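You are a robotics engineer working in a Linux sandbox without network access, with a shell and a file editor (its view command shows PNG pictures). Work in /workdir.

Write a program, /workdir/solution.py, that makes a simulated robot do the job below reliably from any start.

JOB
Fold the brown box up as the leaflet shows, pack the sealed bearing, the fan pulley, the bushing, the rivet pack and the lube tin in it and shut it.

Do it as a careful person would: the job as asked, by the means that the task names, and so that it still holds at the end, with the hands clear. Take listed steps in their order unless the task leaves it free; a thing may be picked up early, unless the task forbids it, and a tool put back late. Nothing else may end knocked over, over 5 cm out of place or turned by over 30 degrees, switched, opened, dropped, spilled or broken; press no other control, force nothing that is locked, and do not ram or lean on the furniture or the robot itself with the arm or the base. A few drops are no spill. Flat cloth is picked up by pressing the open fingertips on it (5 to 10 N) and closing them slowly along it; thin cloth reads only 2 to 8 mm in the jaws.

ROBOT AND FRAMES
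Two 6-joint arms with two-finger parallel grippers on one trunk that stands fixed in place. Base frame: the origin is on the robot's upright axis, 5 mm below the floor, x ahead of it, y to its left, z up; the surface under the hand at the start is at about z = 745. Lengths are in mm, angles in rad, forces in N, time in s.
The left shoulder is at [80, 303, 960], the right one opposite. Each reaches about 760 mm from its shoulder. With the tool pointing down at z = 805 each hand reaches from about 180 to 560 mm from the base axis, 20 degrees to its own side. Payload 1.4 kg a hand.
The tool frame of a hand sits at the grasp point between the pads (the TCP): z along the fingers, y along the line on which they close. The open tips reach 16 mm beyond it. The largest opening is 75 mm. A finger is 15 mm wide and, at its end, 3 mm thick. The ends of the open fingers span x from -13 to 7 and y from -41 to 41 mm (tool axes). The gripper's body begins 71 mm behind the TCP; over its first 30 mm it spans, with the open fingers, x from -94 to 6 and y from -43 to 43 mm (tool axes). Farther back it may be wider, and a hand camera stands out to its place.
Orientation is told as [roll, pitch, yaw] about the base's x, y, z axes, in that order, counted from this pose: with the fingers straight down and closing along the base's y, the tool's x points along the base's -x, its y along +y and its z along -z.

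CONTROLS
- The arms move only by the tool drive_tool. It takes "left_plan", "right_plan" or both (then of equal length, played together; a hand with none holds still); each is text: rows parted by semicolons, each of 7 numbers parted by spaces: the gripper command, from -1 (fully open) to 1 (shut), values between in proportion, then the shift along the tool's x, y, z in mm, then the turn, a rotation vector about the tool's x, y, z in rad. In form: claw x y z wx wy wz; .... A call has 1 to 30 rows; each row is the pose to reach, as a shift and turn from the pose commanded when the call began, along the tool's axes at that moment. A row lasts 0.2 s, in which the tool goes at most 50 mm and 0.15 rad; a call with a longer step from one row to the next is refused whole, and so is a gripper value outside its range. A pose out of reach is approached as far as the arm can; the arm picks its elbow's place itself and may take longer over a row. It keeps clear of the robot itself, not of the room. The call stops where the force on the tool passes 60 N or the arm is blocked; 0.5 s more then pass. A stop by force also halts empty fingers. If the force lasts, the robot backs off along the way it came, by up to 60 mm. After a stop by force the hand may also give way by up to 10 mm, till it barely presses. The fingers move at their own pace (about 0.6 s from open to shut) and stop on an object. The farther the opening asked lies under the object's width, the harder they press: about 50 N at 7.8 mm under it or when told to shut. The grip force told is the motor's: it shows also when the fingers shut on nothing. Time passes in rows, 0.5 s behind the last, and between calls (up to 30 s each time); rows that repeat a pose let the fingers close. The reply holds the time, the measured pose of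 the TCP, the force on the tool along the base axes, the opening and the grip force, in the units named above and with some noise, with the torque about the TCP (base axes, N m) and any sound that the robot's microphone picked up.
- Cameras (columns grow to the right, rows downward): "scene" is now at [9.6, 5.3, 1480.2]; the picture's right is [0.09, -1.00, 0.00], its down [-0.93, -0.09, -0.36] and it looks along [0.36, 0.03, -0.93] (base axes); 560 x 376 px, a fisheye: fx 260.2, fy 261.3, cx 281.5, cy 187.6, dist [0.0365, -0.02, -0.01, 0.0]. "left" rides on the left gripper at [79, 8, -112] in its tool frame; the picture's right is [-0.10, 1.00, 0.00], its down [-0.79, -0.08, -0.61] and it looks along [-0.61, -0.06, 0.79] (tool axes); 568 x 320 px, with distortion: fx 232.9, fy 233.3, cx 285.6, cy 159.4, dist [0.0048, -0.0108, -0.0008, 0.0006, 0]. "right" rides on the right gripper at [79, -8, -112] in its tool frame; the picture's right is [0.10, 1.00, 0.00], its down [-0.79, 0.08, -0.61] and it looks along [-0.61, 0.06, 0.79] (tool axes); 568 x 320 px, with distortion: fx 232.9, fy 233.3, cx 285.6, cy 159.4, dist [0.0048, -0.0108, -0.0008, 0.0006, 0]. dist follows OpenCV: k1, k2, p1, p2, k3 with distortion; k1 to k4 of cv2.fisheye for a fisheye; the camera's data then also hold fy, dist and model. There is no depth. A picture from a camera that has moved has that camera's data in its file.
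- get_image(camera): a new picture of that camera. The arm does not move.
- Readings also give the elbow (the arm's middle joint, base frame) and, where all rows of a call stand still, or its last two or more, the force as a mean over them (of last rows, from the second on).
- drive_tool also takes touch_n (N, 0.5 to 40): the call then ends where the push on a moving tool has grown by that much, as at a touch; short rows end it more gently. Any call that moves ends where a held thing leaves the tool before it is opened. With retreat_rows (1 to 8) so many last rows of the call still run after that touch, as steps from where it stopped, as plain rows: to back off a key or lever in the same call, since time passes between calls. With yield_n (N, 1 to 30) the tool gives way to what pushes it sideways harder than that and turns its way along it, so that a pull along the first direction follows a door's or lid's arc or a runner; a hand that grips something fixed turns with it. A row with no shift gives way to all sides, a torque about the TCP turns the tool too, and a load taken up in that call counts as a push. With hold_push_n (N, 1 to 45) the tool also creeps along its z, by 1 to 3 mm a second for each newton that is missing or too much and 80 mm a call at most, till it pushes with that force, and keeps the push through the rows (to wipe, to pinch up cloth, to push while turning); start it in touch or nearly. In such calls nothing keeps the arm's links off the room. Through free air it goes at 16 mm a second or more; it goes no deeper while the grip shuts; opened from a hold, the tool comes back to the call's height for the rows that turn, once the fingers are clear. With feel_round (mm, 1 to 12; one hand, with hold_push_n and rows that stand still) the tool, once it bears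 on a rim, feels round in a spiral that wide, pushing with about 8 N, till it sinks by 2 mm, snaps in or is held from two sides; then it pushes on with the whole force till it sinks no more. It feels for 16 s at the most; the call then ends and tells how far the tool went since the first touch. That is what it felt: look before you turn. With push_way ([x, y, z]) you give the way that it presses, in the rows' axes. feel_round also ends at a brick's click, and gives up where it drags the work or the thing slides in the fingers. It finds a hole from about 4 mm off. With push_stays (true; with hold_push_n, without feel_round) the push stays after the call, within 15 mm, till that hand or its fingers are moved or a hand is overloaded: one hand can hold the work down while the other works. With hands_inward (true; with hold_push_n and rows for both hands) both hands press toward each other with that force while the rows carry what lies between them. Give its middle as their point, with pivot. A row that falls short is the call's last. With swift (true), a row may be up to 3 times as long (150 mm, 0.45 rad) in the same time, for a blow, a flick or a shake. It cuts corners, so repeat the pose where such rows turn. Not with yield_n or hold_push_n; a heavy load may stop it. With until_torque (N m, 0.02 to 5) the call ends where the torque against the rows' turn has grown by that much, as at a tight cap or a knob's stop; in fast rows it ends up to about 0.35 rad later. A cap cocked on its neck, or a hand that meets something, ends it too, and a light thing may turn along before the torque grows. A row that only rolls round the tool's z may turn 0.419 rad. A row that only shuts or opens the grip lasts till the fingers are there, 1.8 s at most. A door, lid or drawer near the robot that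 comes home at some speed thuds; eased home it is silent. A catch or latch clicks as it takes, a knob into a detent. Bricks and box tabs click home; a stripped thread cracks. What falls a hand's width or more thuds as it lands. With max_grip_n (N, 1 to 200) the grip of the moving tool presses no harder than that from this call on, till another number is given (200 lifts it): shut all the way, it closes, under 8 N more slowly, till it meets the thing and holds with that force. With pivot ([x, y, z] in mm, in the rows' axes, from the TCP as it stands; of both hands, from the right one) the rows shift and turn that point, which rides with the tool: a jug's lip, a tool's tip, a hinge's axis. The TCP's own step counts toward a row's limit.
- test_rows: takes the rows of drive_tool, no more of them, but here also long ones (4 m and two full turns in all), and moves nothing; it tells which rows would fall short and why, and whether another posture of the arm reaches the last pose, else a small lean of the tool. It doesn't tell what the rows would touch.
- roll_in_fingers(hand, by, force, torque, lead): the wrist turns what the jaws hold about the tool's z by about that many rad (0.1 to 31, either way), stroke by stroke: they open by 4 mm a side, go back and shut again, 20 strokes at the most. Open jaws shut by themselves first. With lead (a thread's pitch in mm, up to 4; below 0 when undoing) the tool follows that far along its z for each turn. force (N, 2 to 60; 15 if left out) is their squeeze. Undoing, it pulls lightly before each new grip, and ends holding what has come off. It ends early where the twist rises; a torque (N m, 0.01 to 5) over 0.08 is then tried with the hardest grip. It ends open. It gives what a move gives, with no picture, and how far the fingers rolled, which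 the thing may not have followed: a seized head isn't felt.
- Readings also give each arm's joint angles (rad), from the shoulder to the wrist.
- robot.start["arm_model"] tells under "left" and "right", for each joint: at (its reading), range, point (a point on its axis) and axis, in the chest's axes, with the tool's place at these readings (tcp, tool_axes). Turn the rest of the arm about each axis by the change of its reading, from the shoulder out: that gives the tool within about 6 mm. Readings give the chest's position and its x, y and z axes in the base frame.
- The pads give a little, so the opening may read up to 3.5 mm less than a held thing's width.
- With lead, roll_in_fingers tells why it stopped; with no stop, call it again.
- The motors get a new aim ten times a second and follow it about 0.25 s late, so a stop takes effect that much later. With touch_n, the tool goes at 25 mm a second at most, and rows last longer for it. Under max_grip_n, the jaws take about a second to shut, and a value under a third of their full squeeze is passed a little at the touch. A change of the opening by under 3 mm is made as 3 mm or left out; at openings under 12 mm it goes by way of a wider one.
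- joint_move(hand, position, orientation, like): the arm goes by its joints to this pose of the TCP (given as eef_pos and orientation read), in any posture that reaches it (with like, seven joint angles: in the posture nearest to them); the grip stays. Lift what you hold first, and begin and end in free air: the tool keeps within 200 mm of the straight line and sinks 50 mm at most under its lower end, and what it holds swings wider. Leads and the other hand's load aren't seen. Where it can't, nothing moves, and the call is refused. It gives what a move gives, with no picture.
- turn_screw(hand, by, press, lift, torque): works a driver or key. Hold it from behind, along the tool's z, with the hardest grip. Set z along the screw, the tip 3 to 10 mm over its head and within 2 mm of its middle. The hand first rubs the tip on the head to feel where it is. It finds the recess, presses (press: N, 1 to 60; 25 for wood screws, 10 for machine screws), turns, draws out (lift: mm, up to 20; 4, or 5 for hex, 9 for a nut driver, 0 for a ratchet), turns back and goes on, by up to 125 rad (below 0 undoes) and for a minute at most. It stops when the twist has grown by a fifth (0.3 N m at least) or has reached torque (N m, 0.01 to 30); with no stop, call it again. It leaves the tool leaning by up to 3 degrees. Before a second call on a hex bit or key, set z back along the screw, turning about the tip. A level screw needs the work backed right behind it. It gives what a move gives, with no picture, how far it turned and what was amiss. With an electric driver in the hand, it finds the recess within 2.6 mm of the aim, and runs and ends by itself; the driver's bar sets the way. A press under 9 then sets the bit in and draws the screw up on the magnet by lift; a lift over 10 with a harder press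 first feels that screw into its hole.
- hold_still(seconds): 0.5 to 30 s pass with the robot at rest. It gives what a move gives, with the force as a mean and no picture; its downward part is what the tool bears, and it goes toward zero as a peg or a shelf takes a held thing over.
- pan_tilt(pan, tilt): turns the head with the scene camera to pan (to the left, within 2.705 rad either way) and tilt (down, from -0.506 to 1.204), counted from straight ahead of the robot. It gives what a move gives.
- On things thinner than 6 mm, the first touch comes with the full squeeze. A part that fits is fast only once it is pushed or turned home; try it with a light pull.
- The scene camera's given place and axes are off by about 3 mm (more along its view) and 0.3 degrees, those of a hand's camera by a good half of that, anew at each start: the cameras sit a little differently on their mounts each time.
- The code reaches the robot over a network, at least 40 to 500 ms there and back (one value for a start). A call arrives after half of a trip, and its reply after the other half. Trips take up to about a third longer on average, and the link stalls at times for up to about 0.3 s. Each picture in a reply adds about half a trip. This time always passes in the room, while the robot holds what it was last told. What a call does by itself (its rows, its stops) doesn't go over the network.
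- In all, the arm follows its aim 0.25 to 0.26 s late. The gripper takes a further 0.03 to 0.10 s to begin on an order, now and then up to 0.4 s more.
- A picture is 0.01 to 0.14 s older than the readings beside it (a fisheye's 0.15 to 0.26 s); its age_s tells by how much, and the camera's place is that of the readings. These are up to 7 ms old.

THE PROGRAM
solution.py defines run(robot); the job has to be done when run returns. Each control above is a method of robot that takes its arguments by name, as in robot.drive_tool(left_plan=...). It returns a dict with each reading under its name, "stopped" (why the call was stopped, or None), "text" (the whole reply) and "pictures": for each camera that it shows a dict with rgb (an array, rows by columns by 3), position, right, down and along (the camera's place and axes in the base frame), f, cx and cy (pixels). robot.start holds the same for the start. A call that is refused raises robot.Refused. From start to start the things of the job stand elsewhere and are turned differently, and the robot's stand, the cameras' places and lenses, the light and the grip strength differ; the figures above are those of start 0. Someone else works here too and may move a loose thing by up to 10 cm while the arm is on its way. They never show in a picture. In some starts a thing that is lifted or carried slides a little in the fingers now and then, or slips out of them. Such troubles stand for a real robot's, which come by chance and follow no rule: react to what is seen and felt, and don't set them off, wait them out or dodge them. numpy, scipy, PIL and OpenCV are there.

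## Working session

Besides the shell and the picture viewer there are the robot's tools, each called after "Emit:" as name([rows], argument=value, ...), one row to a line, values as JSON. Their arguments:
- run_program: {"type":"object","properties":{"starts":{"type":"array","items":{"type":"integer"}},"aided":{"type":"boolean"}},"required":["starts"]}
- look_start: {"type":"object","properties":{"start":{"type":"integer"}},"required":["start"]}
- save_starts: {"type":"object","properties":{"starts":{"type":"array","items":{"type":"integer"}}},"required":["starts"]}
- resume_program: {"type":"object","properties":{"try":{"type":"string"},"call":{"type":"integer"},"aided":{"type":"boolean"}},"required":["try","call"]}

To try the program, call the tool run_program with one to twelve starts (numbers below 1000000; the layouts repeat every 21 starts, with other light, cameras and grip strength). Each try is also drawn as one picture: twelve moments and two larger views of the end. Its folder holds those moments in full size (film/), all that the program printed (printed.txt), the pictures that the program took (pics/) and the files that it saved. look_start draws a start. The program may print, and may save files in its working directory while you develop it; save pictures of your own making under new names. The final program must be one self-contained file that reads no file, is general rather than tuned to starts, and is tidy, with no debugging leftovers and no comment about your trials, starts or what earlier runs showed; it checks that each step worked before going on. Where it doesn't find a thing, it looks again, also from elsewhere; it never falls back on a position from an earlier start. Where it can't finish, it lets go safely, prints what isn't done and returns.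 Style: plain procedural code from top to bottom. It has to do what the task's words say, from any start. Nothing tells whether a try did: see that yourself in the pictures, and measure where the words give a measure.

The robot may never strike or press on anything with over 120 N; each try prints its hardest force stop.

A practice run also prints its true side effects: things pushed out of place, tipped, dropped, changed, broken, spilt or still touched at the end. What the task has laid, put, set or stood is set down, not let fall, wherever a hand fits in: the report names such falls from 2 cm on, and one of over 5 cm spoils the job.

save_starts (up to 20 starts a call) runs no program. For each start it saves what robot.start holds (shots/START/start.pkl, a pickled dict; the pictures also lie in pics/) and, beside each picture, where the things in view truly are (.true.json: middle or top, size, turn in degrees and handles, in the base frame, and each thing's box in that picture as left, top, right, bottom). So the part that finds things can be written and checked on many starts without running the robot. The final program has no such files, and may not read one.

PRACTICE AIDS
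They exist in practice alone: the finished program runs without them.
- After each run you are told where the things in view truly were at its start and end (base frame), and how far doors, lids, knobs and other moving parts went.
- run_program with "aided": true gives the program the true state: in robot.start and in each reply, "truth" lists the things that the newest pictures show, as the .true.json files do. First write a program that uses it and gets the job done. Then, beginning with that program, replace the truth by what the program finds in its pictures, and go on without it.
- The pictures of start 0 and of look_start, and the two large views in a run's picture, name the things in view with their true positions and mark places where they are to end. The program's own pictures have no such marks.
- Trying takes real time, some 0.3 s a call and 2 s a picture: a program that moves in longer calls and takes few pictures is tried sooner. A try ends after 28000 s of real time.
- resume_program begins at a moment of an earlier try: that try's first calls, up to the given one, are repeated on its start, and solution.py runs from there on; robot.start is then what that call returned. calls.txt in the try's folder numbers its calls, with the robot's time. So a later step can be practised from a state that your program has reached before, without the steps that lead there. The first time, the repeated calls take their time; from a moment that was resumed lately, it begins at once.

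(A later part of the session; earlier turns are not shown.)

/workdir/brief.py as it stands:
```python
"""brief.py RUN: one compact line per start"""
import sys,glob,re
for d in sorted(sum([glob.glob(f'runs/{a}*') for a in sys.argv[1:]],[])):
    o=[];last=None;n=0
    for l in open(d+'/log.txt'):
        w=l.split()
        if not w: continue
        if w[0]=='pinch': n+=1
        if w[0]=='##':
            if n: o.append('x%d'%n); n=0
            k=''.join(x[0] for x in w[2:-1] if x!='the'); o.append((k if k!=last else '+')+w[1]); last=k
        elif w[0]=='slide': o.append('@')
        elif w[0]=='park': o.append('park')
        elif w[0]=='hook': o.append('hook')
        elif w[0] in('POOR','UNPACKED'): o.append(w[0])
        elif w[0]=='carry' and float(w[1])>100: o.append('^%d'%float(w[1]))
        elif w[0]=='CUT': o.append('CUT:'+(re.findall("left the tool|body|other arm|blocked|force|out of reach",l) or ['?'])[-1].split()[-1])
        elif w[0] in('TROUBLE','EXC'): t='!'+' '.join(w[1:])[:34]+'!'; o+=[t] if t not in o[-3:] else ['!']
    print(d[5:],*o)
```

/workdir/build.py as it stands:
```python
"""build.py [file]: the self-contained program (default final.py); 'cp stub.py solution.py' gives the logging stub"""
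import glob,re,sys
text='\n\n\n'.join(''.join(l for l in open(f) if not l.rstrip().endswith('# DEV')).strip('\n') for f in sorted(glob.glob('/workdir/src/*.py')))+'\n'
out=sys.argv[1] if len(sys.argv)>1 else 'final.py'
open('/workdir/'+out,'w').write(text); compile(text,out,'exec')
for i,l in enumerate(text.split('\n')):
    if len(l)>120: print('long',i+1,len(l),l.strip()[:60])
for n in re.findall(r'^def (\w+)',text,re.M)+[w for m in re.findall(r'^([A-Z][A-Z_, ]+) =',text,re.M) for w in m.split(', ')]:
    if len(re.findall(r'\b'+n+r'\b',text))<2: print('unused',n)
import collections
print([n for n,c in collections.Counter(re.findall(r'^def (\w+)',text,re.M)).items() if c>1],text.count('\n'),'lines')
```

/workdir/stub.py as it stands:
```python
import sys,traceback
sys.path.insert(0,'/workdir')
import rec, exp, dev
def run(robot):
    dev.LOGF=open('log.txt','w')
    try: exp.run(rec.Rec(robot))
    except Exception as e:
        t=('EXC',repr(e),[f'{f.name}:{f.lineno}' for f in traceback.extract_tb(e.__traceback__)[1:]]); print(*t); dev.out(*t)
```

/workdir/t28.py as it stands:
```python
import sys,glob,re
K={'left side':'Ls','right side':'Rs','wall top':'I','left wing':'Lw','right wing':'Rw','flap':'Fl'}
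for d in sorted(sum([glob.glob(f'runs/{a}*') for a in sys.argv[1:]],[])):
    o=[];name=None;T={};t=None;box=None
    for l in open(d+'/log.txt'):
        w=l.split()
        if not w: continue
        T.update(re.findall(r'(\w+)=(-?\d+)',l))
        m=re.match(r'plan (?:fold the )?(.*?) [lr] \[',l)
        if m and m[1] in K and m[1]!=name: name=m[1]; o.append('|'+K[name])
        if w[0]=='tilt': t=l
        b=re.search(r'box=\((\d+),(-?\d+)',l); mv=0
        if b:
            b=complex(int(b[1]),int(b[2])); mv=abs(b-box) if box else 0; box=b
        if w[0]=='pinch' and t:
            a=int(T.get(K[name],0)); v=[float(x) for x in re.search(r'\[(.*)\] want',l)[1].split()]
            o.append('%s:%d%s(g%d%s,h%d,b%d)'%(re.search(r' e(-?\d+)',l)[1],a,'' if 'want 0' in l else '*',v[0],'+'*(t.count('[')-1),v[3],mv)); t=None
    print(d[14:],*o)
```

```bash
cd /workdir && python build.py solution.py; ./py brief.py 125 | cut -c1-700; ./py t28.py 125_start213
```

```text
[] 2813 lines
125_start213 fls50 x2 +102 x1 +135 POOR POOR x1 +171 POOR POOR POOR x1 +193 POOR POOR POOR x1 +215 POOR POOR POOR x1 +234 POOR POOR POOR x1 +253 POOR POOR POOR x1 +275 POOR POOR POOR x1 +297 POOR POOR POOR x1 +316 POOR POOR POOR x1 +335 POOR POOR POOR x1 +354 POOR POOR POOR x1 +373 POOR POOR POOR x1 +392 POOR POOR POOR x1 +411 POOR POOR POOR x1 e430
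125_start214 frs53 x2 +109 x4 fls159 @ x2 +216 x3 flfe249 @ park frfe298 flbe317 @ +347 @ frbe377 @ +407 ffw425 x1 +457 liw480 @ flw516 @ x4 frw587 @ x1 +626 @ x3 ff683 x3 rbw741 +761 @ pb789 POOR POOR POOR pfp816 ^121 POOR psb844 ^121 plt872 hook +880 hook +888 hook +896 prp922 sl948 +985 POOR e1019
125_start216 fls50 x5 frs148 @ park x2 +219 x4 flfe261 @ frfe292 flbe311 +329 frbe347 +365 ffw383 x1 +410 liw433 flw456 @ x4 frw533 @ x4 ff597 x3 rbw645 +665 @ pb693 plt717 prp746 CUT:tool !a move was cut short: stopped in r! +767 psb792 pfp815 sl838 e875
125_start218 fls54 x7 frs145 @ park x5 flfe241 frfe260 flbe279 +297 +315 frbe333 @ +363 ffw381 @ x1 +422 x1 +453 liw476 flw502 @ x4 frw567 @ x3 ff638 x3 rbw688 @ +720 park @ pb763 !the bushing is not where it was se! +772 prp796 ^121 plt821 psb850 pfp873 sl896 CUT:arm e936
125_start219 fls49 x6 frs132 @ park x6 flfe232 @ park frfe278 flbe297 +315 frbe333 @ +363 ffw381 CUT:tool x1 +419 @ liw456 flw481 x4 frw544 @ x3 ff596 x3 rbw647 +667 @ pb695 hook +703 hook +711 prp735 !the rivet pack has moved! +744 plt769 ^121 pfp793 psb816 sl839 e876
125_start220 frs69 x6 fls159 CUT:body CUT:body x7 flfe251 frfe270 flbe289 @ +319 frbe337 @ +367 ffw385 CUT:tool x1 +415 @ @ @ liw452 CUT:tool flw482 @ x3 frw540 @ x3 ff595 x3 rbw632 @ +664 pb680 CUT:body CUT:body CUT:tool !a move was cut short: stopped in r! +713 prp737 hook +746 plt773 ^221 psb801 pfp825 sl849 e887
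125_start221 fls47 x5 frs148 @ park CUT:force !a move was cut short: stopped in r! +199 x5 flfe262 @ frfe293 flbe312 +330 frbe348 @ +378 @ ffw408 CUT:tool x1 +439 x1 +467 @ liw504 flw529 x3 frw576 @ x4 ff640 x3 rbw692 @ +724 park @ pb768 prp795 plt823 pfp849 psb875 sl898 CUT:arm e939
125_start222 fls47 @ park park x7 frs195 @ x6 flfe273 frfe292 flbe311 +329 frbe347 +365 ffw383 x1 +417 liw440 flw465 x4 frw526 @ x6 ff628 x3 rbw678 +698 @ pb726 prp750 ^120 plt775 psb801 pfp824 sl847 CUT:arm CUT:body e885
125_start223 fls50 x2 +106 x6 frs175 @ park park x2 +256 x5 flfe314 @ frfe345 flbe364 +382 frbe400 +418 ffw436 CUT:tool x1 +468 x1 +502 liw527 flw551 x2 +592 @ x3 frw637 x2 +708 @ x4 ff774 x3 rbw829 @ +861 @ pb889 prp913 plt938 !the jaws did not get the lube tin! +953 !the lube tin has moved! +962 pfp988 hook +997 psb1022 sl1045 e1081
125_start224 frs53 x5 fls135 @ x6 flfe230 frfe249 @ park flbe295 +313 frbe331 @ +361 @ ffw391 x1 +419 liw442 flw466 @ x5 frw581 x2 +633 @ x3 ff688 x3 rbw740 +760 @ pb788 prp812 plt840 psb864 pfp887 sl910 e949
125_start225 frs53 x2 +93 x4 fls134 @ x4 +203 x3 flfe236 frfe255 @ flbe286 +304 frbe322 +340 ffw358 CUT:tool x1 +390 liw415 flw439 @ x2 +496 x2 frw521 @ x4 ff582 x3 rbw638 +658 @ pb686 prp710 ^170 plt739 psb765 pfp789 sl812 e848
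125_start230 fls47 x6 frs124 @ x5 flfe201 frfe220 flbe239 +257 frbe275 @ +305 ffw323 @ CUT:tool x1 +369 liw394 CUT:tool flw423 @ x3 frw484 @ x3 ff535 x3 rbw586 @ +618 @ pb646 CUT:tool !a move was cut short: stopped in r! +664 plt689 hook +697 ^120 prp725 hook +734 psb759 pfp782 sl805 e842
213 |Ls 5:0(g63,h60,b0) 3:0(g62+,h14,b35) 3:0(g67,h9,b9) 9:0(g66,h13,b7)
```

```bash
cd /workdir && ls && wc -l src/*.py solution.py && ls runs | tail -20
```

```text
__pycache__
brief.py
build.py
cal0.py
cal1.py
data.py
dev.py
dry.py
dry_a.txt
dry_b.txt
e1.py
e2.py
ed.py
ev2.pkl
ev2.py
evparts.py
evsurvey.py
exp.py
exp_edge.py
exp_edge2.py
exp_edge3.py
exp_from.py
exp_full.py
exp_lid.py
exp_shut.py
final.py
flat0.py
geo.py
kin.py
lg.py
mkparts.py
mksurvey.py
mkworlds.py
mont.py
old
parts.pkl
parts.py
pics
py
rec.py
relook.py
runs
shots
solution.py
src
start0
strokes.py
stub.py
survey.pkl
sync.py
t1.py
t10.py
t11.py
t12.py
t13.py
t14.py
t15.py
t16.py
t17.py
t18.py
t19.py
t2.py
t20.py
t21.py
t22.py
t23.py
t24.py
t25.py
t26.py
t27.py
t28.py
t29.py
t3.py
t30.py
t31.py
t32.py
t33.py
t34.py
t35.py
t36.py
t37.py
t38.py
t4.py
t5.py
t6.py
t7.py
t8.py
t9.py
tab.py
tips.py
top.py
v
worlds
zs.py
    77 src/a_base.py
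   136 src/b_arm.py
   113 src/c_box.py
   171 src/d_room.py
   248 src/e_move.py
   276 src/f_see.py
   243 src/g_find.py
   256 src/g_look.py
   354 src/h_carry.py
   238 src/i_work.py
   645 src/j_fold.py
   106 src/k_run.py
  2813 solution.py
  5676 total
121_start220
121_start227
121_start228
121_start229
121_start230
122_start213
123_start213
124_start213
125_start213
125_start214
125_start216
125_start218
125_start219
125_start220
125_start221
125_start222
125_start223
125_start224
125_start225
125_start230
```

```bash
cd /workdir && cat src/j_fold.py
```

```text
# ---------------------------------------------------------------- folding

SET = 0.59                      # the share of a fold that stays when it has been held for some seconds
PINCH_PRESS = 33.0
EDGE_SQUEEZES = 21, 28, 17      # tried in turn: a weak squeeze loses a flat edge, a strong one drags the fingertip


def crease_point(name, option, finger, spot, roll, gap, force=(0, 0), skew=0.0):
    """The jaws lie across a crease, with the tip of the outer (1) or inner (-1) finger at a spot.

    The spot and the force are counted outward and upward from the crease; the roll leans the hand inward.
    """
    along, flip, pitch = option
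    hinge, axis, outward, up = hinge_frame(name)
    R = turn(axis, roll) @ turn(EZ, flip * skew) @ hand_axes(flip * outward, pitch)
    return place(hinge + along * axis + spot[0] * outward + spot[1] * up, R,
                 fingertip(finger * flip * gap / 2, pitch), gap, force[0] * outward + force[1] * up)


def crease_options(alongs, *more):
    return list(product(alongs, (1, -1), PITCHES, *more))


def crease_cost(along, flip, pitch, roll=-0.35):
    return abs(along) / 200 + abs(pitch - 0.2) / 2 + abs(roll + 0.35) / 2


def polar(radius, angle):
    return radius * vec(np.cos(angle), np.sin(angle))


def pinch_point(name, option, anchor, roll, gap, press=0.0, order=None, push=0.0):
    """The inner fingertip stands this far inside a crease, and the hand is rolled about it.

    The jaws are a little askew, so that the outer finger meets the card's edge with its lowest corner.
    """
    p, R, _, force = crease_point(name, option, -1, (-anchor, CARD / 2), roll, gap, (-push, -press), 2.5 * DEG)
    return p, R, order or gap, force


def pinch_task(name, width, roll):
    def keys(*option):
        return [shifted(pinch_point(name, option, 67 - width, 15 * DEG, 75), 55 * EZ),
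                pinch_point(name, option, 67 - width, 0, 75, PINCH_PRESS),
                pinch_point(name, option, 67 - width, roll, 65, PINCH_PRESS - 4),
                pinch_point(name, option, 45, 28 * DEG, 25, PINCH_PRESS - 4)]

    def cost(along, flip, pitch):
        return abs(along) / 200 + pitch / 2 + 0.12 * world.vain_strokes[name].count((flip, pitch))

    return list(product((-25, 0, 25), (1, -1), vec(2, 10, 20) * DEG)), keys, cost


def meet_edge(arm, at, flip):
    """Close the outer fingertip onto a flat edge, just clear of the table, and set it down; returns the roll."""
    def height():
        return 75 * flip * tool_pose(arm)[1][2, 1]

    def outer_load():
        force, torque = arm.read_force @ arm.read_R, 1000 * arm.read_torque @ arm.read_R
        return 0.5 + flip * (torque[0] + 16 * force[1]) / min(force[2], -1) / arm.read_gap

    def outer_tip():
        return tool_point(arm, vec(0, flip * arm.read_gap / 2, 16))

    def tilt(way, done):
        step = true_joints_for(arm, *at(0.01 * way, 75)[:2]) - true_joints_for(arm, *at(0, 75)[:2])
        steps.append("%.1f/%d" % (height(), round(10 * outer_load())))  # DEV
        for _ in range(16):
            if not done():
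                send_rows([arm], np.array([[np.r_[arm.command + step, arm.gap]]]))
                steps.append(".")  # DEV

    def is_down():
        return outer_load() > np.interp(height() - on_table, (-0.4, -0.3, 0.1, 0.2), (-1, 0.1, 0.2, 0.65))

    steps = []  # DEV
    tilt(-1, lambda: outer_load() > 0.15 or height() < -5)
    on_table = height()
    for _ in range(3):
        clear = height() + 0.4
        tilt(1, lambda: outer_load() < (0.1 if height() > clear else -0.05))
        gap = grip(arm, 45, 9)
        grip(arm, gap - 3, 9)
        stop = outer_tip()
        grip(arm, gap - 3, 17)
        steps.append("[%.1f %.1f %.1f]" % (gap, gap - arm.read_gap, flip * (stop - outer_tip()) @ arm.read_R[:, 1]))  # DEV
        if flip * (stop - outer_tip()) @ arm.read_R[:, 1] < 0.65:       # the edge is a harder stop than friction is
            break
    tilt(-1, is_down)
    log("  tilt", " ".join(steps).replace(" .", ".") + " %.1f/%d" % (height(), round(10 * outer_load())), arm.read_grip)  # DEV
    return height() / 75


def land(arm, at, roll, outward):
    """Press a fingertip down on its spot, anew if it comes down beside it; returns how far outward it stands."""
    aside = np.zeros(3)
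    for again in (False, True):
        if again:
            move(arm, at(roll, 75, 4))
        move(arm, shifted(at(roll, 75), 45 * EZ + aside), shifted(at(roll, 75), 8 * EZ + aside), step=10, free=True)
        move(arm, *[(p + aside, *others) for p, *others in (at(roll, 75, press) for press in (0, 4, 22))],
             at(roll, 75, PINCH_PRESS), step=3)
        miss = -lag(arm, arm.aim) @ outward
        world.landings = getattr(world, "landings", "") * again + " %d" % round(miss)  # DEV
        if -3 < miss < 5:
            break
        aside = -0.8 * np.clip(miss, -15, 15) * outward
    return miss


def pinch(arm, name, option, width, start, angle, roll):
    """One stroke toward an angle: one fingertip pins the card while the other carries the panel's edge over.

    Returns the angle that the stroke should have reached, or 0 if the edge got away at once.
    """
    anchor, flat = min(67 - width * np.cos(start), width + 3, 48), start < 21 * DEG

    def at(*arguments):
        return pinch_point(name, option, anchor, *arguments)

    def slant(now):
        return np.arcsin(np.minimum(np.sin(start) + anchor / width * np.sin(now), 0.995))

    def span(now):
        return anchor * np.cos(now) + width * np.cos(slant(now))

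    outward, alone = hinge_frame(name)[2], at_rest(other(arm))
    push = world.edge_push if alone else min(world.edge_push + 6, 12)
    pushed = push  # DEV
    landed = land(arm, at, (-3.6 if flat else 2) / 75, outward)
    if flat:
        # Only friction lifts a flat edge: the jaws keep closing, to squeeze as hard as the inner fingertip holds.
        rolls = np.linspace(meet_edge(arm, at, option[1]) + DEG, roll, 40)
        first = arm.read_gap  # DEV
        gaps = span(rolls) + np.clip(arm.read_gap - span(0), -8, 3)
        orders = gaps - np.interp(rolls / DEG, (-1, 3, 12, 30), (6.2, 7.5, 10, 14))
        play_held(arm, [at(now, gap, PINCH_PRESS + push, order, push) for now, gap, order in zip(rolls, gaps, orders)],
                  hold=2, max_grip_n=EDGE_SQUEEZES[len(world.vain_strokes[name]) % 3])
        caught = arm.read_grip > 1
    else:
        caught = grip(arm, 45, 9) > 47 or start > 40 * DEG
        first = arm.read_gap  # DEV
        least = anchor * np.cos(roll) + max(width * np.cos(angle - roll), 2) + 1
        work(arm, [at(now, span(now), PINCH_PRESS, max(span(now) - 14, least), push / 3)
                   for now in np.linspace(0, roll, 8)[1:]], 8, hold=2, max_grip_n=11)
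    reached = min(roll + slant(roll), angle) * caught
    slid = lag(arm, at(roll, arm.read_gap)) @ outward + landed
    if slid > 15:
        world.most_push = max(world.edge_push - 2, -2)
    if flat and arm.in_step:        # the push is right when the fingertip and the card begin to slide together
        world.edge_push += 3 * (slid < (-9 if reached else -6))
    world.edge_push = min(world.edge_push, world.most_push)
    lever = anchor + min(slid - landed + 3, 0)
    if reached and lever > 36 and angle > roll + np.pi / 2:
        gap = max((lever * np.sin(angle) + CARD / 2 * (1 + np.cos(angle))) / np.sin(angle - roll), 14.2)
        for less in (0, 3.5, 7):
            work(arm, [at(roll, gap - less, PINCH_PRESS, gap - less - 2)], 3, hold=2, max_grip_n=25)
            if name not in WALLS or arm.read_grip > 1.5:    # a side is far enough over when its ears resist
                break
        if name in WALLS or arm.read_grip < 3:              # a wing resists only if it is pushed next to its crease
            reached = angle
    if reached == angle:
        wait(8)
    show(arm, "pinch%s, %.0f %s%d %s want %.0f" % (world.landings, anchor, "pe"[int(flat)], pushed, vec(first, arm.read_gap, arm.read_grip, slid), reached / DEG), fingertip(-option[1] * arm.read_gap / 2, option[2]))  # DEV
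    work(arm, [at(roll - 3 * DEG, 75, 20), at(roll - 11 * DEG, 75, 3), shifted(at(15 * DEG, 75), 6 * EZ)], 5)
    move(arm, shifted(at(15 * DEG, 75), 55 * EZ), free=True)
    if not arm.in_step:
        take_control(arm)
    world.strokes[name].append(reached)
    world.vain_strokes[name] = [] if reached else world.vain_strokes[name] + [option[1:]]
    return reached


def steadying(item):
    """The task of holding the card as nearly in line with a pinch on this panel as can be, so that it cannot swing."""
    rows = (-30, 40, 115, 190, 230, 280) + (-165,) * (item.name in WALLS)
    return holding({(x, y): 1.5 * abs(unit(vec(x, y, 0) - item.hinge) @ item.axis) ** 3
                    for x, y in product((-90, -55, 0, 55, 90), rows)}, 30)


def needs_help(name):
    """An edge that keeps getting away is tried three times with one hand, three times with both, and so on."""
    return len(world.vain_strokes[name]) % 6 >= 3


def prepare_pinch(name, width, roll):
    task, helping = pinch_task(name, width, roll), steadying(PANELS[name])
    if needs_help(name):
        place_box([task, helping], lambda: plan_hands(task, helping, (), [])[0])
        if plan_hands(task, helping, (), [])[0]:
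            return take_places("fold the " + name, task, helping)
    return take_places("fold the " + name, task)


def fold_panel(name, angle):
    """Fold a panel to an angle, stroke by stroke."""
    width = PANELS[name].width * world.x[SIZE]
    arm, option = prepare_pinch(name, width, 31 * DEG)
    pose, strokes = world.x[POSE], world.strokes[name]
    for _ in range(8):
        lifted = any(strokes[-2:]) or angle_of(name) > 33 * DEG
        start = np.clip(angle_of(name), 0, (90 if lifted else 5) * DEG)
        reached = pinch(arm, name, option, width, start, angle, 31 * DEG)
        expect(name, max(strokes) * (SET if angle in strokes else 0.5), (7 if reached else 15) * DEG)
        look(arm)
        if reached == angle or pose_distance(pose, world.x[POSE]) > 25 or needs_help(name) or not at_rest(other(arm)):
            break
    if strokes.count(angle) > 1 and angle_of(name) > SET * angle / 2:
        world.x[crease(name)] = SET * angle         # seen edge-on, an upright panel shows its angle poorly
    leave(arm)


def lift_inner_wall():
    arm, option = prepare_pinch("wall top", 53, 42 * DEG)
    start = max(front_angles()[1], 0)
    expect("wall top", 0, 2 * DEG)
    expect("inner wall", max(start, 0.4 * pinch(arm, "wall top", option, 53, start, 75 * DEG, 42 * DEG)))
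    look(arm)
    leave(arm)


EAR_SPOTS = {(x, y): 0.2 * (y < 0) for x in (-50, 0, 50) for y in (-155, 200, 280)}


def fold_ear(name, angle):
    """Take an ear loosely between the jaws from above and twist it round its crease, with its side wall upright."""
    side = PANELS[name].parent
    start, first_side = angle_of(name), angle_of(side)

    def at(option, now, gap=8.0, side_angle=np.pi / 2):
        flip, lean, heading = option
        hinge, axis, outward, inward = hinge_frame(name, with_angles({side: side_angle}))
        along = blend(outward, inward, now)
        R = turn(blend(EX, EY, heading), lean) @ hand_axes(flip * unit(cross(along, EZ)))
        return place(hinge + 37 * along, R, vec(-8, 0, 16), gap + 20 * abs(R[:, 1] @ axis))

    def keys(*option):
        first = at(option, start, 30, first_side)
        return [shifted(first, 55 * EZ), first] + [at(option, now) for now in np.linspace(start, angle, 4)[1:]]

    options = list(product((1, -1), vec(0, 7, 14, 20) * DEG, np.arange(-150, -29, 30) * DEG))
    arm, option = take_places("fold the " + name, (options, keys, lambda _, lean, __: 2 * lean),
                              holding(EAR_SPOTS, 18), [name])
    move(arm, keys(*option)[1], at(option, start), step=10, hold=1, free=True, max_grip_n=40)
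    work(arm, [at(option, now) for now in np.linspace(start, angle, 19)], 14)
    show(arm, "ear", vec(-8, 0, 16))  # DEV
    wait(7)
    stays = SET * (angle - 5 * DEG)
    work(arm, [at(option, now, gap) for now, gap in np.linspace((angle, 8), (stays, 36), 8)[1:]], 16)
    move(arm, shifted(arm.aim, 40 * EZ), shifted(arm.aim, 60 * EZ, 75))
    expect(name, stays)
    expect(side, 79 * DEG, 5 * DEG)
    look(arm)
    leave(arm)


def front_angles():
    wall, top, inner = (world.x[crease(name)] for name in FRONT)
    return wall, top + inner


FLOOR_SPOTS = {(x, y): abs(x) / 400 + 0.25 * (y > 90) for x in (-30, 0, 30) for y in (25, 50, 70, 115)}


def raise_front():
    """Take the lifted inner wall between the pads and carry it up till the front wall stands."""
    wall, hem = front_angles()

    def at(option, wall, gap=0.0, pull=0.0):
        slope = 48 * DEG + wall / 2
        return crease_point("front wall", option, 1, polar(55, wall) + polar(27, slope), slope - np.pi / 2, gap,
                            polar(pull, wall + np.pi / 2))

    def under(option, away):
        slope = max(wall + hem, 50 * DEG)
        edge = polar(55, wall) + polar(46, wall + hem) - (0, CARD / 2)
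        spot = edge - polar(min((edge[1] - 1) / np.sin(slope), 22), slope) + away
        return crease_point("front wall", option, 1, spot, slope - np.pi / 2, 36)

    def keys(*option):
        return [under(option, (35, 45)), under(option, (2, 0)), at(option, 60 * DEG, 40),
                at(option, 90 * DEG)]

    arm, option = take_places("raise the front wall", (crease_options((-25, 0, 25)), keys, crease_cost),
                              holding(FLOOR_SPOTS, 25), FRONT)
    wall, hem = front_angles()
    if wall + hem < 8 * DEG:
        raise Failed("the inner wall lies flat")
    move(arm, under(option, (24, 1)), step=10, free=True)
    move(arm, under(option, (1, 0)), step=5)
    show(arm, "under", fingertip(option[1] * 18, option[2]))  # DEV
    work(arm, between(arm.aim, at(option, wall), 8), max_grip_n=30, hold=2)
    show(arm, "clamp %s" % arm.read_gap, fingertip(0, option[2]))  # DEV
    if arm.read_gap < 1:
        for name in FRONT[1:]:
            expect(name, 0, 2 * DEG)
        raise Failed("the fingers missed the inner wall")
    bend(arm, [at(option, now, pull=3.5) for now in np.linspace(wall + 0.1, 90 * DEG, 15)])
    wait(7)
    work(arm, [at(option, now * DEG) for now in (80, 70, 60)], 12)
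    grip(arm, 40, 30)
    move(arm, shifted(arm.aim, 45 * EZ, 75))
    expect("front wall", 48 * DEG)
    expect("inner wall", hem)
    look(arm)
    leave(arm)


HEM_ROLL = -28 * DEG
RAIL, RAIL_PITCH = vec(-84, 0, -66), -28 * DEG      # the gripper's far rail, and the pitch that sets it on a wall


def hem_push(option, wall, hem, effort=1.0, away=(0, 0)):
    """The inner fingertip pushes on the inner wall, and the outer finger is just outside the front wall."""
    slope = (wall + hem) / DEG
    spot = polar(55, wall) + polar(35, wall + hem) + polar(CARD / 2, wall + hem - np.pi / 2) + away
    gap = np.interp(slope, (180, 200), (42, 35))
    force = effort * polar(np.interp(slope, (100, 170, 205), (1.5, 7, 12)), min(slope + 100, 270) * DEG)
< truncated lines 320-326 >
...olar(14, roll - np.pi / 2))


def hem_press(option, press, gap=0.0):
    """The jaws are round the doubled front wall, and the gripper's rail presses on its top."""
    p, R, _, force = crease_point("front wall", (*option[:2], RAIL_PITCH), 0, (-3.5, 17), 0.0, gap, (0, -press))
    return p, R, gap, np.r_[force[:3], RAIL]


def roll_hem():
    """Push the inner wall over the ears, squeeze it against the front wall and press its tabs home."""
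    wall, hem = front_angles()

    def keys(*option):
        return [hem_push(option, wall, hem, 0, (15, lift)) for lift in (45, 5)] \
            + [hem_push(option, np.pi / 2, np.pi / 2), hem_squeeze(option, 1), hem_press(option, 50)]

    options = [(-flip * along, flip, pitch) for along, flip, pitch in crease_options((40, 55))]
    arm, option = take_places("roll the inner wall over", (options, keys, lambda _, __, pitch: abs(pitch) / 2),
                              holding(FLOOR_SPOTS, 22), FRONT + FRONT_EARS)
    move(arm, keys(*option)[1], step=10, free=True, max_grip_n=200)
    hems = np.maximum(np.linspace(55 * DEG, 120 * DEG, 14), hem)
    work(arm, [hem_push(option, *state) for state in np.linspace((wall, hem, 0.5), (82 * DEG, hems[0], 1), 8)]
         + [hem_push(option, 85 * DEG, now) for now in hems], 9, hold=3)
    for effort in (1.4, 1.8):
        hem_state(arm, "down")  # DEV
        if tool_point(arm, fingertip(0, option[2]))[2] > box_point(0, 0, 35)[2]:
            work(arm, [hem_push(option, 85 * DEG, hems[-1], effort)], hold=4)
    hem_state(arm, "down")  # DEV
    squeezes = [hem_squeeze(option, share) for share in np.linspace(0, 1, 9)]
    work(arm, [(p, R, (gap - 4) * (gap > 16), force) for p, R, gap, force in squeezes], 4, hold=10)
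    hem_state(arm, "squeeze")  # DEV
    if 5 < arm.read_gap < 21:
        lock_hem(arm, option)
    move(arm, shifted(arm.aim, 0))
    move(arm, shifted(arm.aim, 0, 40.0 if world.locked else 75.0), hold=2, max_grip_n=30)
    move(arm, shifted(arm.aim, 70 * EZ), step=10)
    angles = (90, 82, 98, 90, 90, 89, 89) if world.locked else (50, 25, 72)
    for name, angle in zip(FRONT + FRONT_EARS + WALLS[:2], angles):
        expect(name, angle * DEG, DEG if world.locked else 7 * DEG)
    leave(arm)


def lock_hem(arm, option):
    """Squeeze the walls together, ease the grip so that they can slide in it, and press till the tabs click."""
    clicks = world.clicks
    work(arm, [hem_press(option, 6)], 4, hold=2, max_grip_n=4)
    for _ in range(4):
        if arm.read_grip > 15:                  # a grip that does not ease has to be taken anew
            grip(arm, 14, 200)
        work(arm, [hem_press(option, 4)], hold=9, max_grip_n=200)
        hem_state(arm, "tight")  # DEV
        for force in (14, 26, 36, 45, 51):
            work(arm, [hem_press(option, force)], hold=9, max_grip_n=4)
            hem_state(arm, "press %d" % force)  # DEV
            if world.clicks - clicks >= 2:
                world.locked = True
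            if world.locked or arm.read_gap < 5:
                return
            if arm.read_grip > 15:
                break


def lid_angles():
    return vec(world.x[crease("back wall")], world.x[crease("lid")])


def lid_ridge(wall, lid):
    """Where the flap's crease is, counted from the back wall's crease."""
    return polar(48, wall) + polar(173, wall + lid)


TRAY_SPOTS = {(x, y): abs(x) / 200 for x in (-30, 0, 30) for y in (-40, -20, 0, 30)}


def lift_lid():
    """Lift the lid by its upright flap, so that a finger gets under it."""
    flap = angle_of("flap")

    def at(option, slope, gap):
        *posture, _, follow = option
        roll = max(follow * slope + flap - 92 * DEG, -40 * DEG)
        spot = lid_ridge(0.8 * slope, 0.2 * slope) + polar(18, slope + flap) + polar(min(gap / 2, 9), roll)
        return crease_point("back wall", posture, 1, spot, roll, gap)

    def keys(*option):
        first = at(option, 0, 30)
        return [shifted(first, -55 * first[1][:, 2]), first, at(option, option[3], 0)]

    def cost(along, flip, pitch, top, follow):
        return crease_cost(along, flip, pitch) + 1.5 * (70 * DEG - top) + 1.5 * (1 - follow)

    options = crease_options((-25, 0, 25), vec(70, 62, 54) * DEG, (1, 0.7))
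    arm, option = take_places("lift the lid", (options, keys, cost), holding(TRAY_SPOTS, 15), LID)
    top = option[3]
    move(arm, at(option, 0, 30), step=10, free=True)
    grip(arm, 0, 20)
    work(arm, [at(option, now, 0) for now in np.linspace(0, top, 10)], 15)
    wait(7)
    work(arm, [at(option, now, 0) for now in np.linspace(top, 0.35 * top, 6)], 15)
    grip(arm, 40, 20)
    move(arm, shifted(arm.aim, -50 * arm.aim[1][:, 2], 75))
    expect("back wall", 26 * DEG)
    expect("lid", 0, 3 * DEG)
    look(arm)
    leave(arm)


def lid_push(option, angles, away=0.0, force=(0, 0), gap=0.0):
    """A fingertip lies against the lid's outer face near the flap; the other one takes over as the lid sinks."""
    along, twist, pitch = option
    hinge, axis, outward, up = hinge_frame("back wall")
    slope = np.sum(angles)
    lean = np.interp(slope / DEG, (20, 90), (36, 25)) * DEG
    spot = lid_ridge(*angles) - polar(26, max(slope, np.pi / 2 - lean)) + polar(CARD / 2 + away, slope - np.pi / 2)
    R = turn(axis, -lean - 17 * DEG * abs(np.sin(twist))) @ turn(outward, pitch) @ turn(EZ, twist) @ hand_axes(-axis)
    first, second = (vec(6 * np.cos(twist), side * np.sign(twist) * gap / 2, 16) for side in (1, -1))
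    normal = blend(outward, up, slope - np.pi / 2)
    sunk = max(normal @ R @ (first - second), 0)
    tip = hinge + along * axis + spot[0] * outward + max(spot[1], 14) * up + sunk * normal
    return tip - R @ first, R, gap, np.r_[force[0] * outward + force[1] * up, second if sunk else first]


LID_OPTIONS = list(product((-20, 0, 20), vec(-90, -60, -30, 0, 30, 60, 90) * DEG, vec(-25, -12, 0, 12, 25) * DEG))


def lid_cost(along, _, pitch):
    return abs(along) / 100 + abs(pitch) / 2


def raise_back():
    """Push the lid up from behind till the back wall stands, and keep it there to set the creases."""
    start, end = np.minimum(lid_angles(), vec(20, 0) * DEG), vec(90, 25) * DEG

    def keys(*option):
        first = lid_push(option, start, 12)
        return [shifted(first, 45 * hinge_frame("back wall")[2] + 15 * EZ), first,
                lid_push(option, end / 2), lid_push(option, end)]

    arm, option = take_places("raise the back wall", (LID_OPTIONS, keys, lid_cost), holding(TRAY_SPOTS, 15), LID)
    move(arm, keys(*option)[1], step=10, free=True)
    work(arm, [lid_push(option, now) for now in np.r_[np.linspace(start, (end[0], 15 * DEG), 14), [end]]], 14)
    wait(9)
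    work(arm, [lid_push(option, now) for now in np.linspace(end, 0.4 * end, 8)], 25)
    move(arm, shifted(arm.aim, 60 * hinge_frame("back wall")[2]))
    expect("back wall", 48 * DEG)
    expect("lid", 11 * DEG, 4 * DEG)
    leave(arm)


def straddle(option, slope, ahead, depth, force=(0, 0), gap=None, finger=1, slid=0.0):
    """The inner fingertip lies on the sloping lid; the outer one is this far ahead of its end and under its face."""
    gap = gap or np.interp(depth, (28, 36), (58, 75))
    tilt = np.arcsin(depth / gap)
    spot = (slid - 183, 48) + polar(173 + ahead, slope * DEG) + polar(CARD / 2 - depth, slope * DEG + np.pi / 2)
    if finger < 0:
        spot = spot - polar(gap, slope * DEG - tilt)
    return crease_point("front wall", option, finger, spot, slope * DEG - tilt, gap, force)


def front_stop(option, away=0.0, height=30.0):
    """The shut fingers stand against the outside of the front wall."""
    return crease_point("front wall", option, 0, (5 + away, height), -38 * DEG, 0.0)


def back_stop(option, away=0.0, push=0.0, height=26.0):
    """The shut fingers lean against the top of the back wall."""
    hinge, axis, outward, up = hinge_frame("back wall")
    R = turn(axis, -7 * DEG) @ turn(outward, option[2]) @ hand_axes(-np.sign(option[1]) * outward)
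    return place(hinge + (10 + away) * outward + (height + 20) * up, R, vec(-6, 0, -4), 0.0,
                 -push * (outward + 0.35 * up))


def swing_angles(count):
    """The angles that the back wall and the lid go through, from where they rest, as the lid is pushed over."""
    wall, lid = lid_angles()
    slopes = np.r_[np.linspace(min(wall + lid, 53 * DEG), 135 * DEG, count - 1), 152 * DEG]
    walls = np.minimum(wall + 0.6 * (slopes - wall - lid), np.pi / 2)
    return np.c_[walls, slopes - walls]


def swing_keys(*option):
    first, *others = (lid_push(option, now, away, gap=55) for now, away in zip(swing_angles(3), (20, 0, 0)))
    return [shifted(first, 45 * hinge_frame("back wall")[2]), first, *others, back_stop(option, 0, 10)]


def tuck_keys(*option):
    return [front_stop(option, 30, 70), front_stop(option), shifted(straddle(option, 21, 24, 34), 55 * EZ),
            straddle(option, 12, -10, 30, (-8, -2)), straddle(option, 0, 12, -8, (0, -14), 75, -1)]


SWING = [option for option in LID_OPTIONS if abs(option[1]) > 1], swing_keys, lid_cost
TUCK = crease_options([0]), tuck_keys, crease_cost


def plan_shutting(parts):
    """The rating, arm and option for the hand in front of the box, and those for the hand behind it."""
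    return [(ranked(*task, [arm], parts, card_blocks(LID)) or [(0, arm, None)])[0]
            for task, arm in ((TUCK, world.front_arm), (SWING, other(world.front_arm)))]


def place_for_shutting(pull):
    place_box([TUCK, SWING], lambda: min(plan[0] for plan in plan_shutting([])), pull)


# A pad carries the flap's edge along this arc, to crease the flap further.
FLAP_ARC = (34, 43), (19, 43), (4, 45), (-9, 45), (-18, 44), (-18, 44), (-18, 44)


def tuck_flap(front, grasp, back, option):
    """Bend the flap against the hand behind the box, lower it behind the front wall and press the lid home.

    The box slides easily and the creases differ, so the hand behind tells where the box is, and the forces
    are adjusted step by step by how far the hand in front lags.
    """
    outward, force, slid = hinge_frame("back wall")[2], vec(0, 2), 0.0

    def both(front_point, back_point, rows):
        room = 0 if front.in_step and back.in_step else 10 * outward        # they came too close
        play_joints([track(front, between(front.aim, front_point, rows)),
                     track(back, [(p + room, *others) for p, *others in between(back.aim, back_point, rows)])])
        front.aim, back.aim = front_point, back_point
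        lid_state(front, back, force)  # DEV

    def step(slope, ahead, depth, rows=2):
        nonlocal force, slid
        both(straddle(grasp, slope, ahead, depth, -force, slid=slid), back_stop(option, -6, force[0] + 2), rows)
        slid = lag(back, back_stop(option, -2)) @ outward
        wanted = [straddle(grasp, slope, ahead, depth, finger=finger, slid=slid) for finger in (1, -1)]
        lags = vec(lag(front, wanted[0]) @ outward, -lag(front, wanted[1])[2])
        force = np.clip(force + (0.17, 0.33) * np.clip(lags, -8, 8), (0, 1), (7, 12))
        return lags

    def bend_and_lower(last):
        force[:] = 0, 2
        step(21, 32, 27, 5)
        force[0] = 0.7
        for ahead in (16, 7, 0):
            step(21, ahead, 29)
        try:
            return any(step(20, last, 28)[0] < 3 for _ in range(6)) \
                and any(step(slope, last, 27)[1] < 3 and slope < 10 for slope in (16, 12, 9, 9, 9, 9))
        except Failed:                          # the robot stops an arm that pushes in vain
            return False

    for last in (-7, -9, -12):
        if bend_and_lower(last):
            break
        too_flat, force[:] = force[0] > 5.5 and last > -9, (0, 1)       # the fingertip slid up to the crease
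        step(20, 34, 30, 5)
        for ahead, depth in FLAP_ARC + FLAP_ARC[::-1] if too_flat else ():
            step(19, ahead, depth)
    else:
        raise Failed("the flap does not go in")
    both(straddle(grasp, 6, -2, 16, (-0.8 * force[0], -10), 62, slid=slid), back.aim, 3)
    both(straddle(grasp, 0, 1, -6, (0, -11), 62, -1, slid), back.aim, 4)
    for press in (14, 19, 24):
        slid = lag(back, back_stop(option, -2)) @ outward + 8
        both(straddle(grasp, 0, 12, -8, (0, -press), 75, -1, slid), back_stop(option, -slid, 6), 5)
        if lag(front, front.aim)[2] > -4:
            break
    wait(8)
    slid = lag(back, back_stop(option)) @ outward
    both(front.aim, back_stop(option, -slid, 2), 3)
    both(shifted(front.aim, 0), back.aim, 5)
    both(shifted(front.aim, 50 * EZ), back.aim, 5)
    move_box(world.x[POSE] - (lag(back, back_stop(option)) @ outward) * outward)


def swing_lid(arm, option):
    """Push the lid over from behind; that brings the back wall upright first."""
    travel(arm, swing_keys(*option)[0])
    look(arm)
    move(arm, swing_keys(*option)[1], step=10, free=True)
    *angles, (wall, lid) = swing_angles(9)[1:]
    move(arm, *[lid_push(option, now, gap=55) for now in angles], lid_push(option, (wall, lid), 0, (0, -2), 55),
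         step=14)
    expect("back wall", wall, DEG)
    expect("lid", lid)
    look(arm)
    if angle_of("back wall", "lid") < 139 * DEG:
        raise Failed("the lid is caught on its way down")


def push_back_wall(arm, option):
    """Push the back wall upright, so that the wings of a lid that is bent already get past the back ears."""
    travel(arm, back_stop(option, 90, height=70))
    look(arm)
    move(arm, back_stop(option, 70), back_stop(option, -4, 2), step=8, hold=2)
    expect("back wall", 87 * DEG, 2 * DEG)
    look(arm)


def shut_lid():
    """Swing the lid over, take it over with the other hand and tuck its flap in."""
    place_for_shutting(0.3)
    (_, front, grasp), (_, back, option) = plan_shutting(part_blocks())
    if not (grasp and option):
        raise Failed("the arms have no room to shut the lid")
    log("plan shut", np.round(grasp, 1), np.round(option, 1))  # DEV
    travel(front, front_stop(grasp, 30, 70))
    move(front, front_stop(grasp), max_grip_n=40)
    shut_before = angle_of("lid") > 35 * DEG
    (push_back_wall if shut_before else swing_lid)(back, option)
    outward, (wall, lid) = hinge_frame("back wall")[2], lid_angles()
    on_lid = straddle(grasp, 21, 34, 34, (0, -1), finger=-1, slid=-48 * np.cos(wall))
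    behind, above = np.maximum(lid_ridge(wall, lid) - lid_ridge(np.pi / 2, 69 * DEG), (10, 20))
    move(front, front_stop(grasp, 30), front_stop(grasp, 35, 130 + above),
         shifted(on_lid, behind * outward + (above + 35) * EZ), step=20)
    move(front, on_lid, step=8)
    if not shut_before:
        move(back, shifted(back.aim, 25 * EZ + 20 * outward), back_stop(option, 40, height=80), back_stop(option, 25),
             step=15)
    take_view(back)  # DEV
    tuck_flap(front, grasp, back, option)
    move(back, back_stop(option), back_stop(option, 40), back_stop(option, 50, height=80), step=6)
    for name in LID[:2]:
        expect(name, np.pi / 2)
    expect("flap", 85 * DEG)
    leave(back)
```

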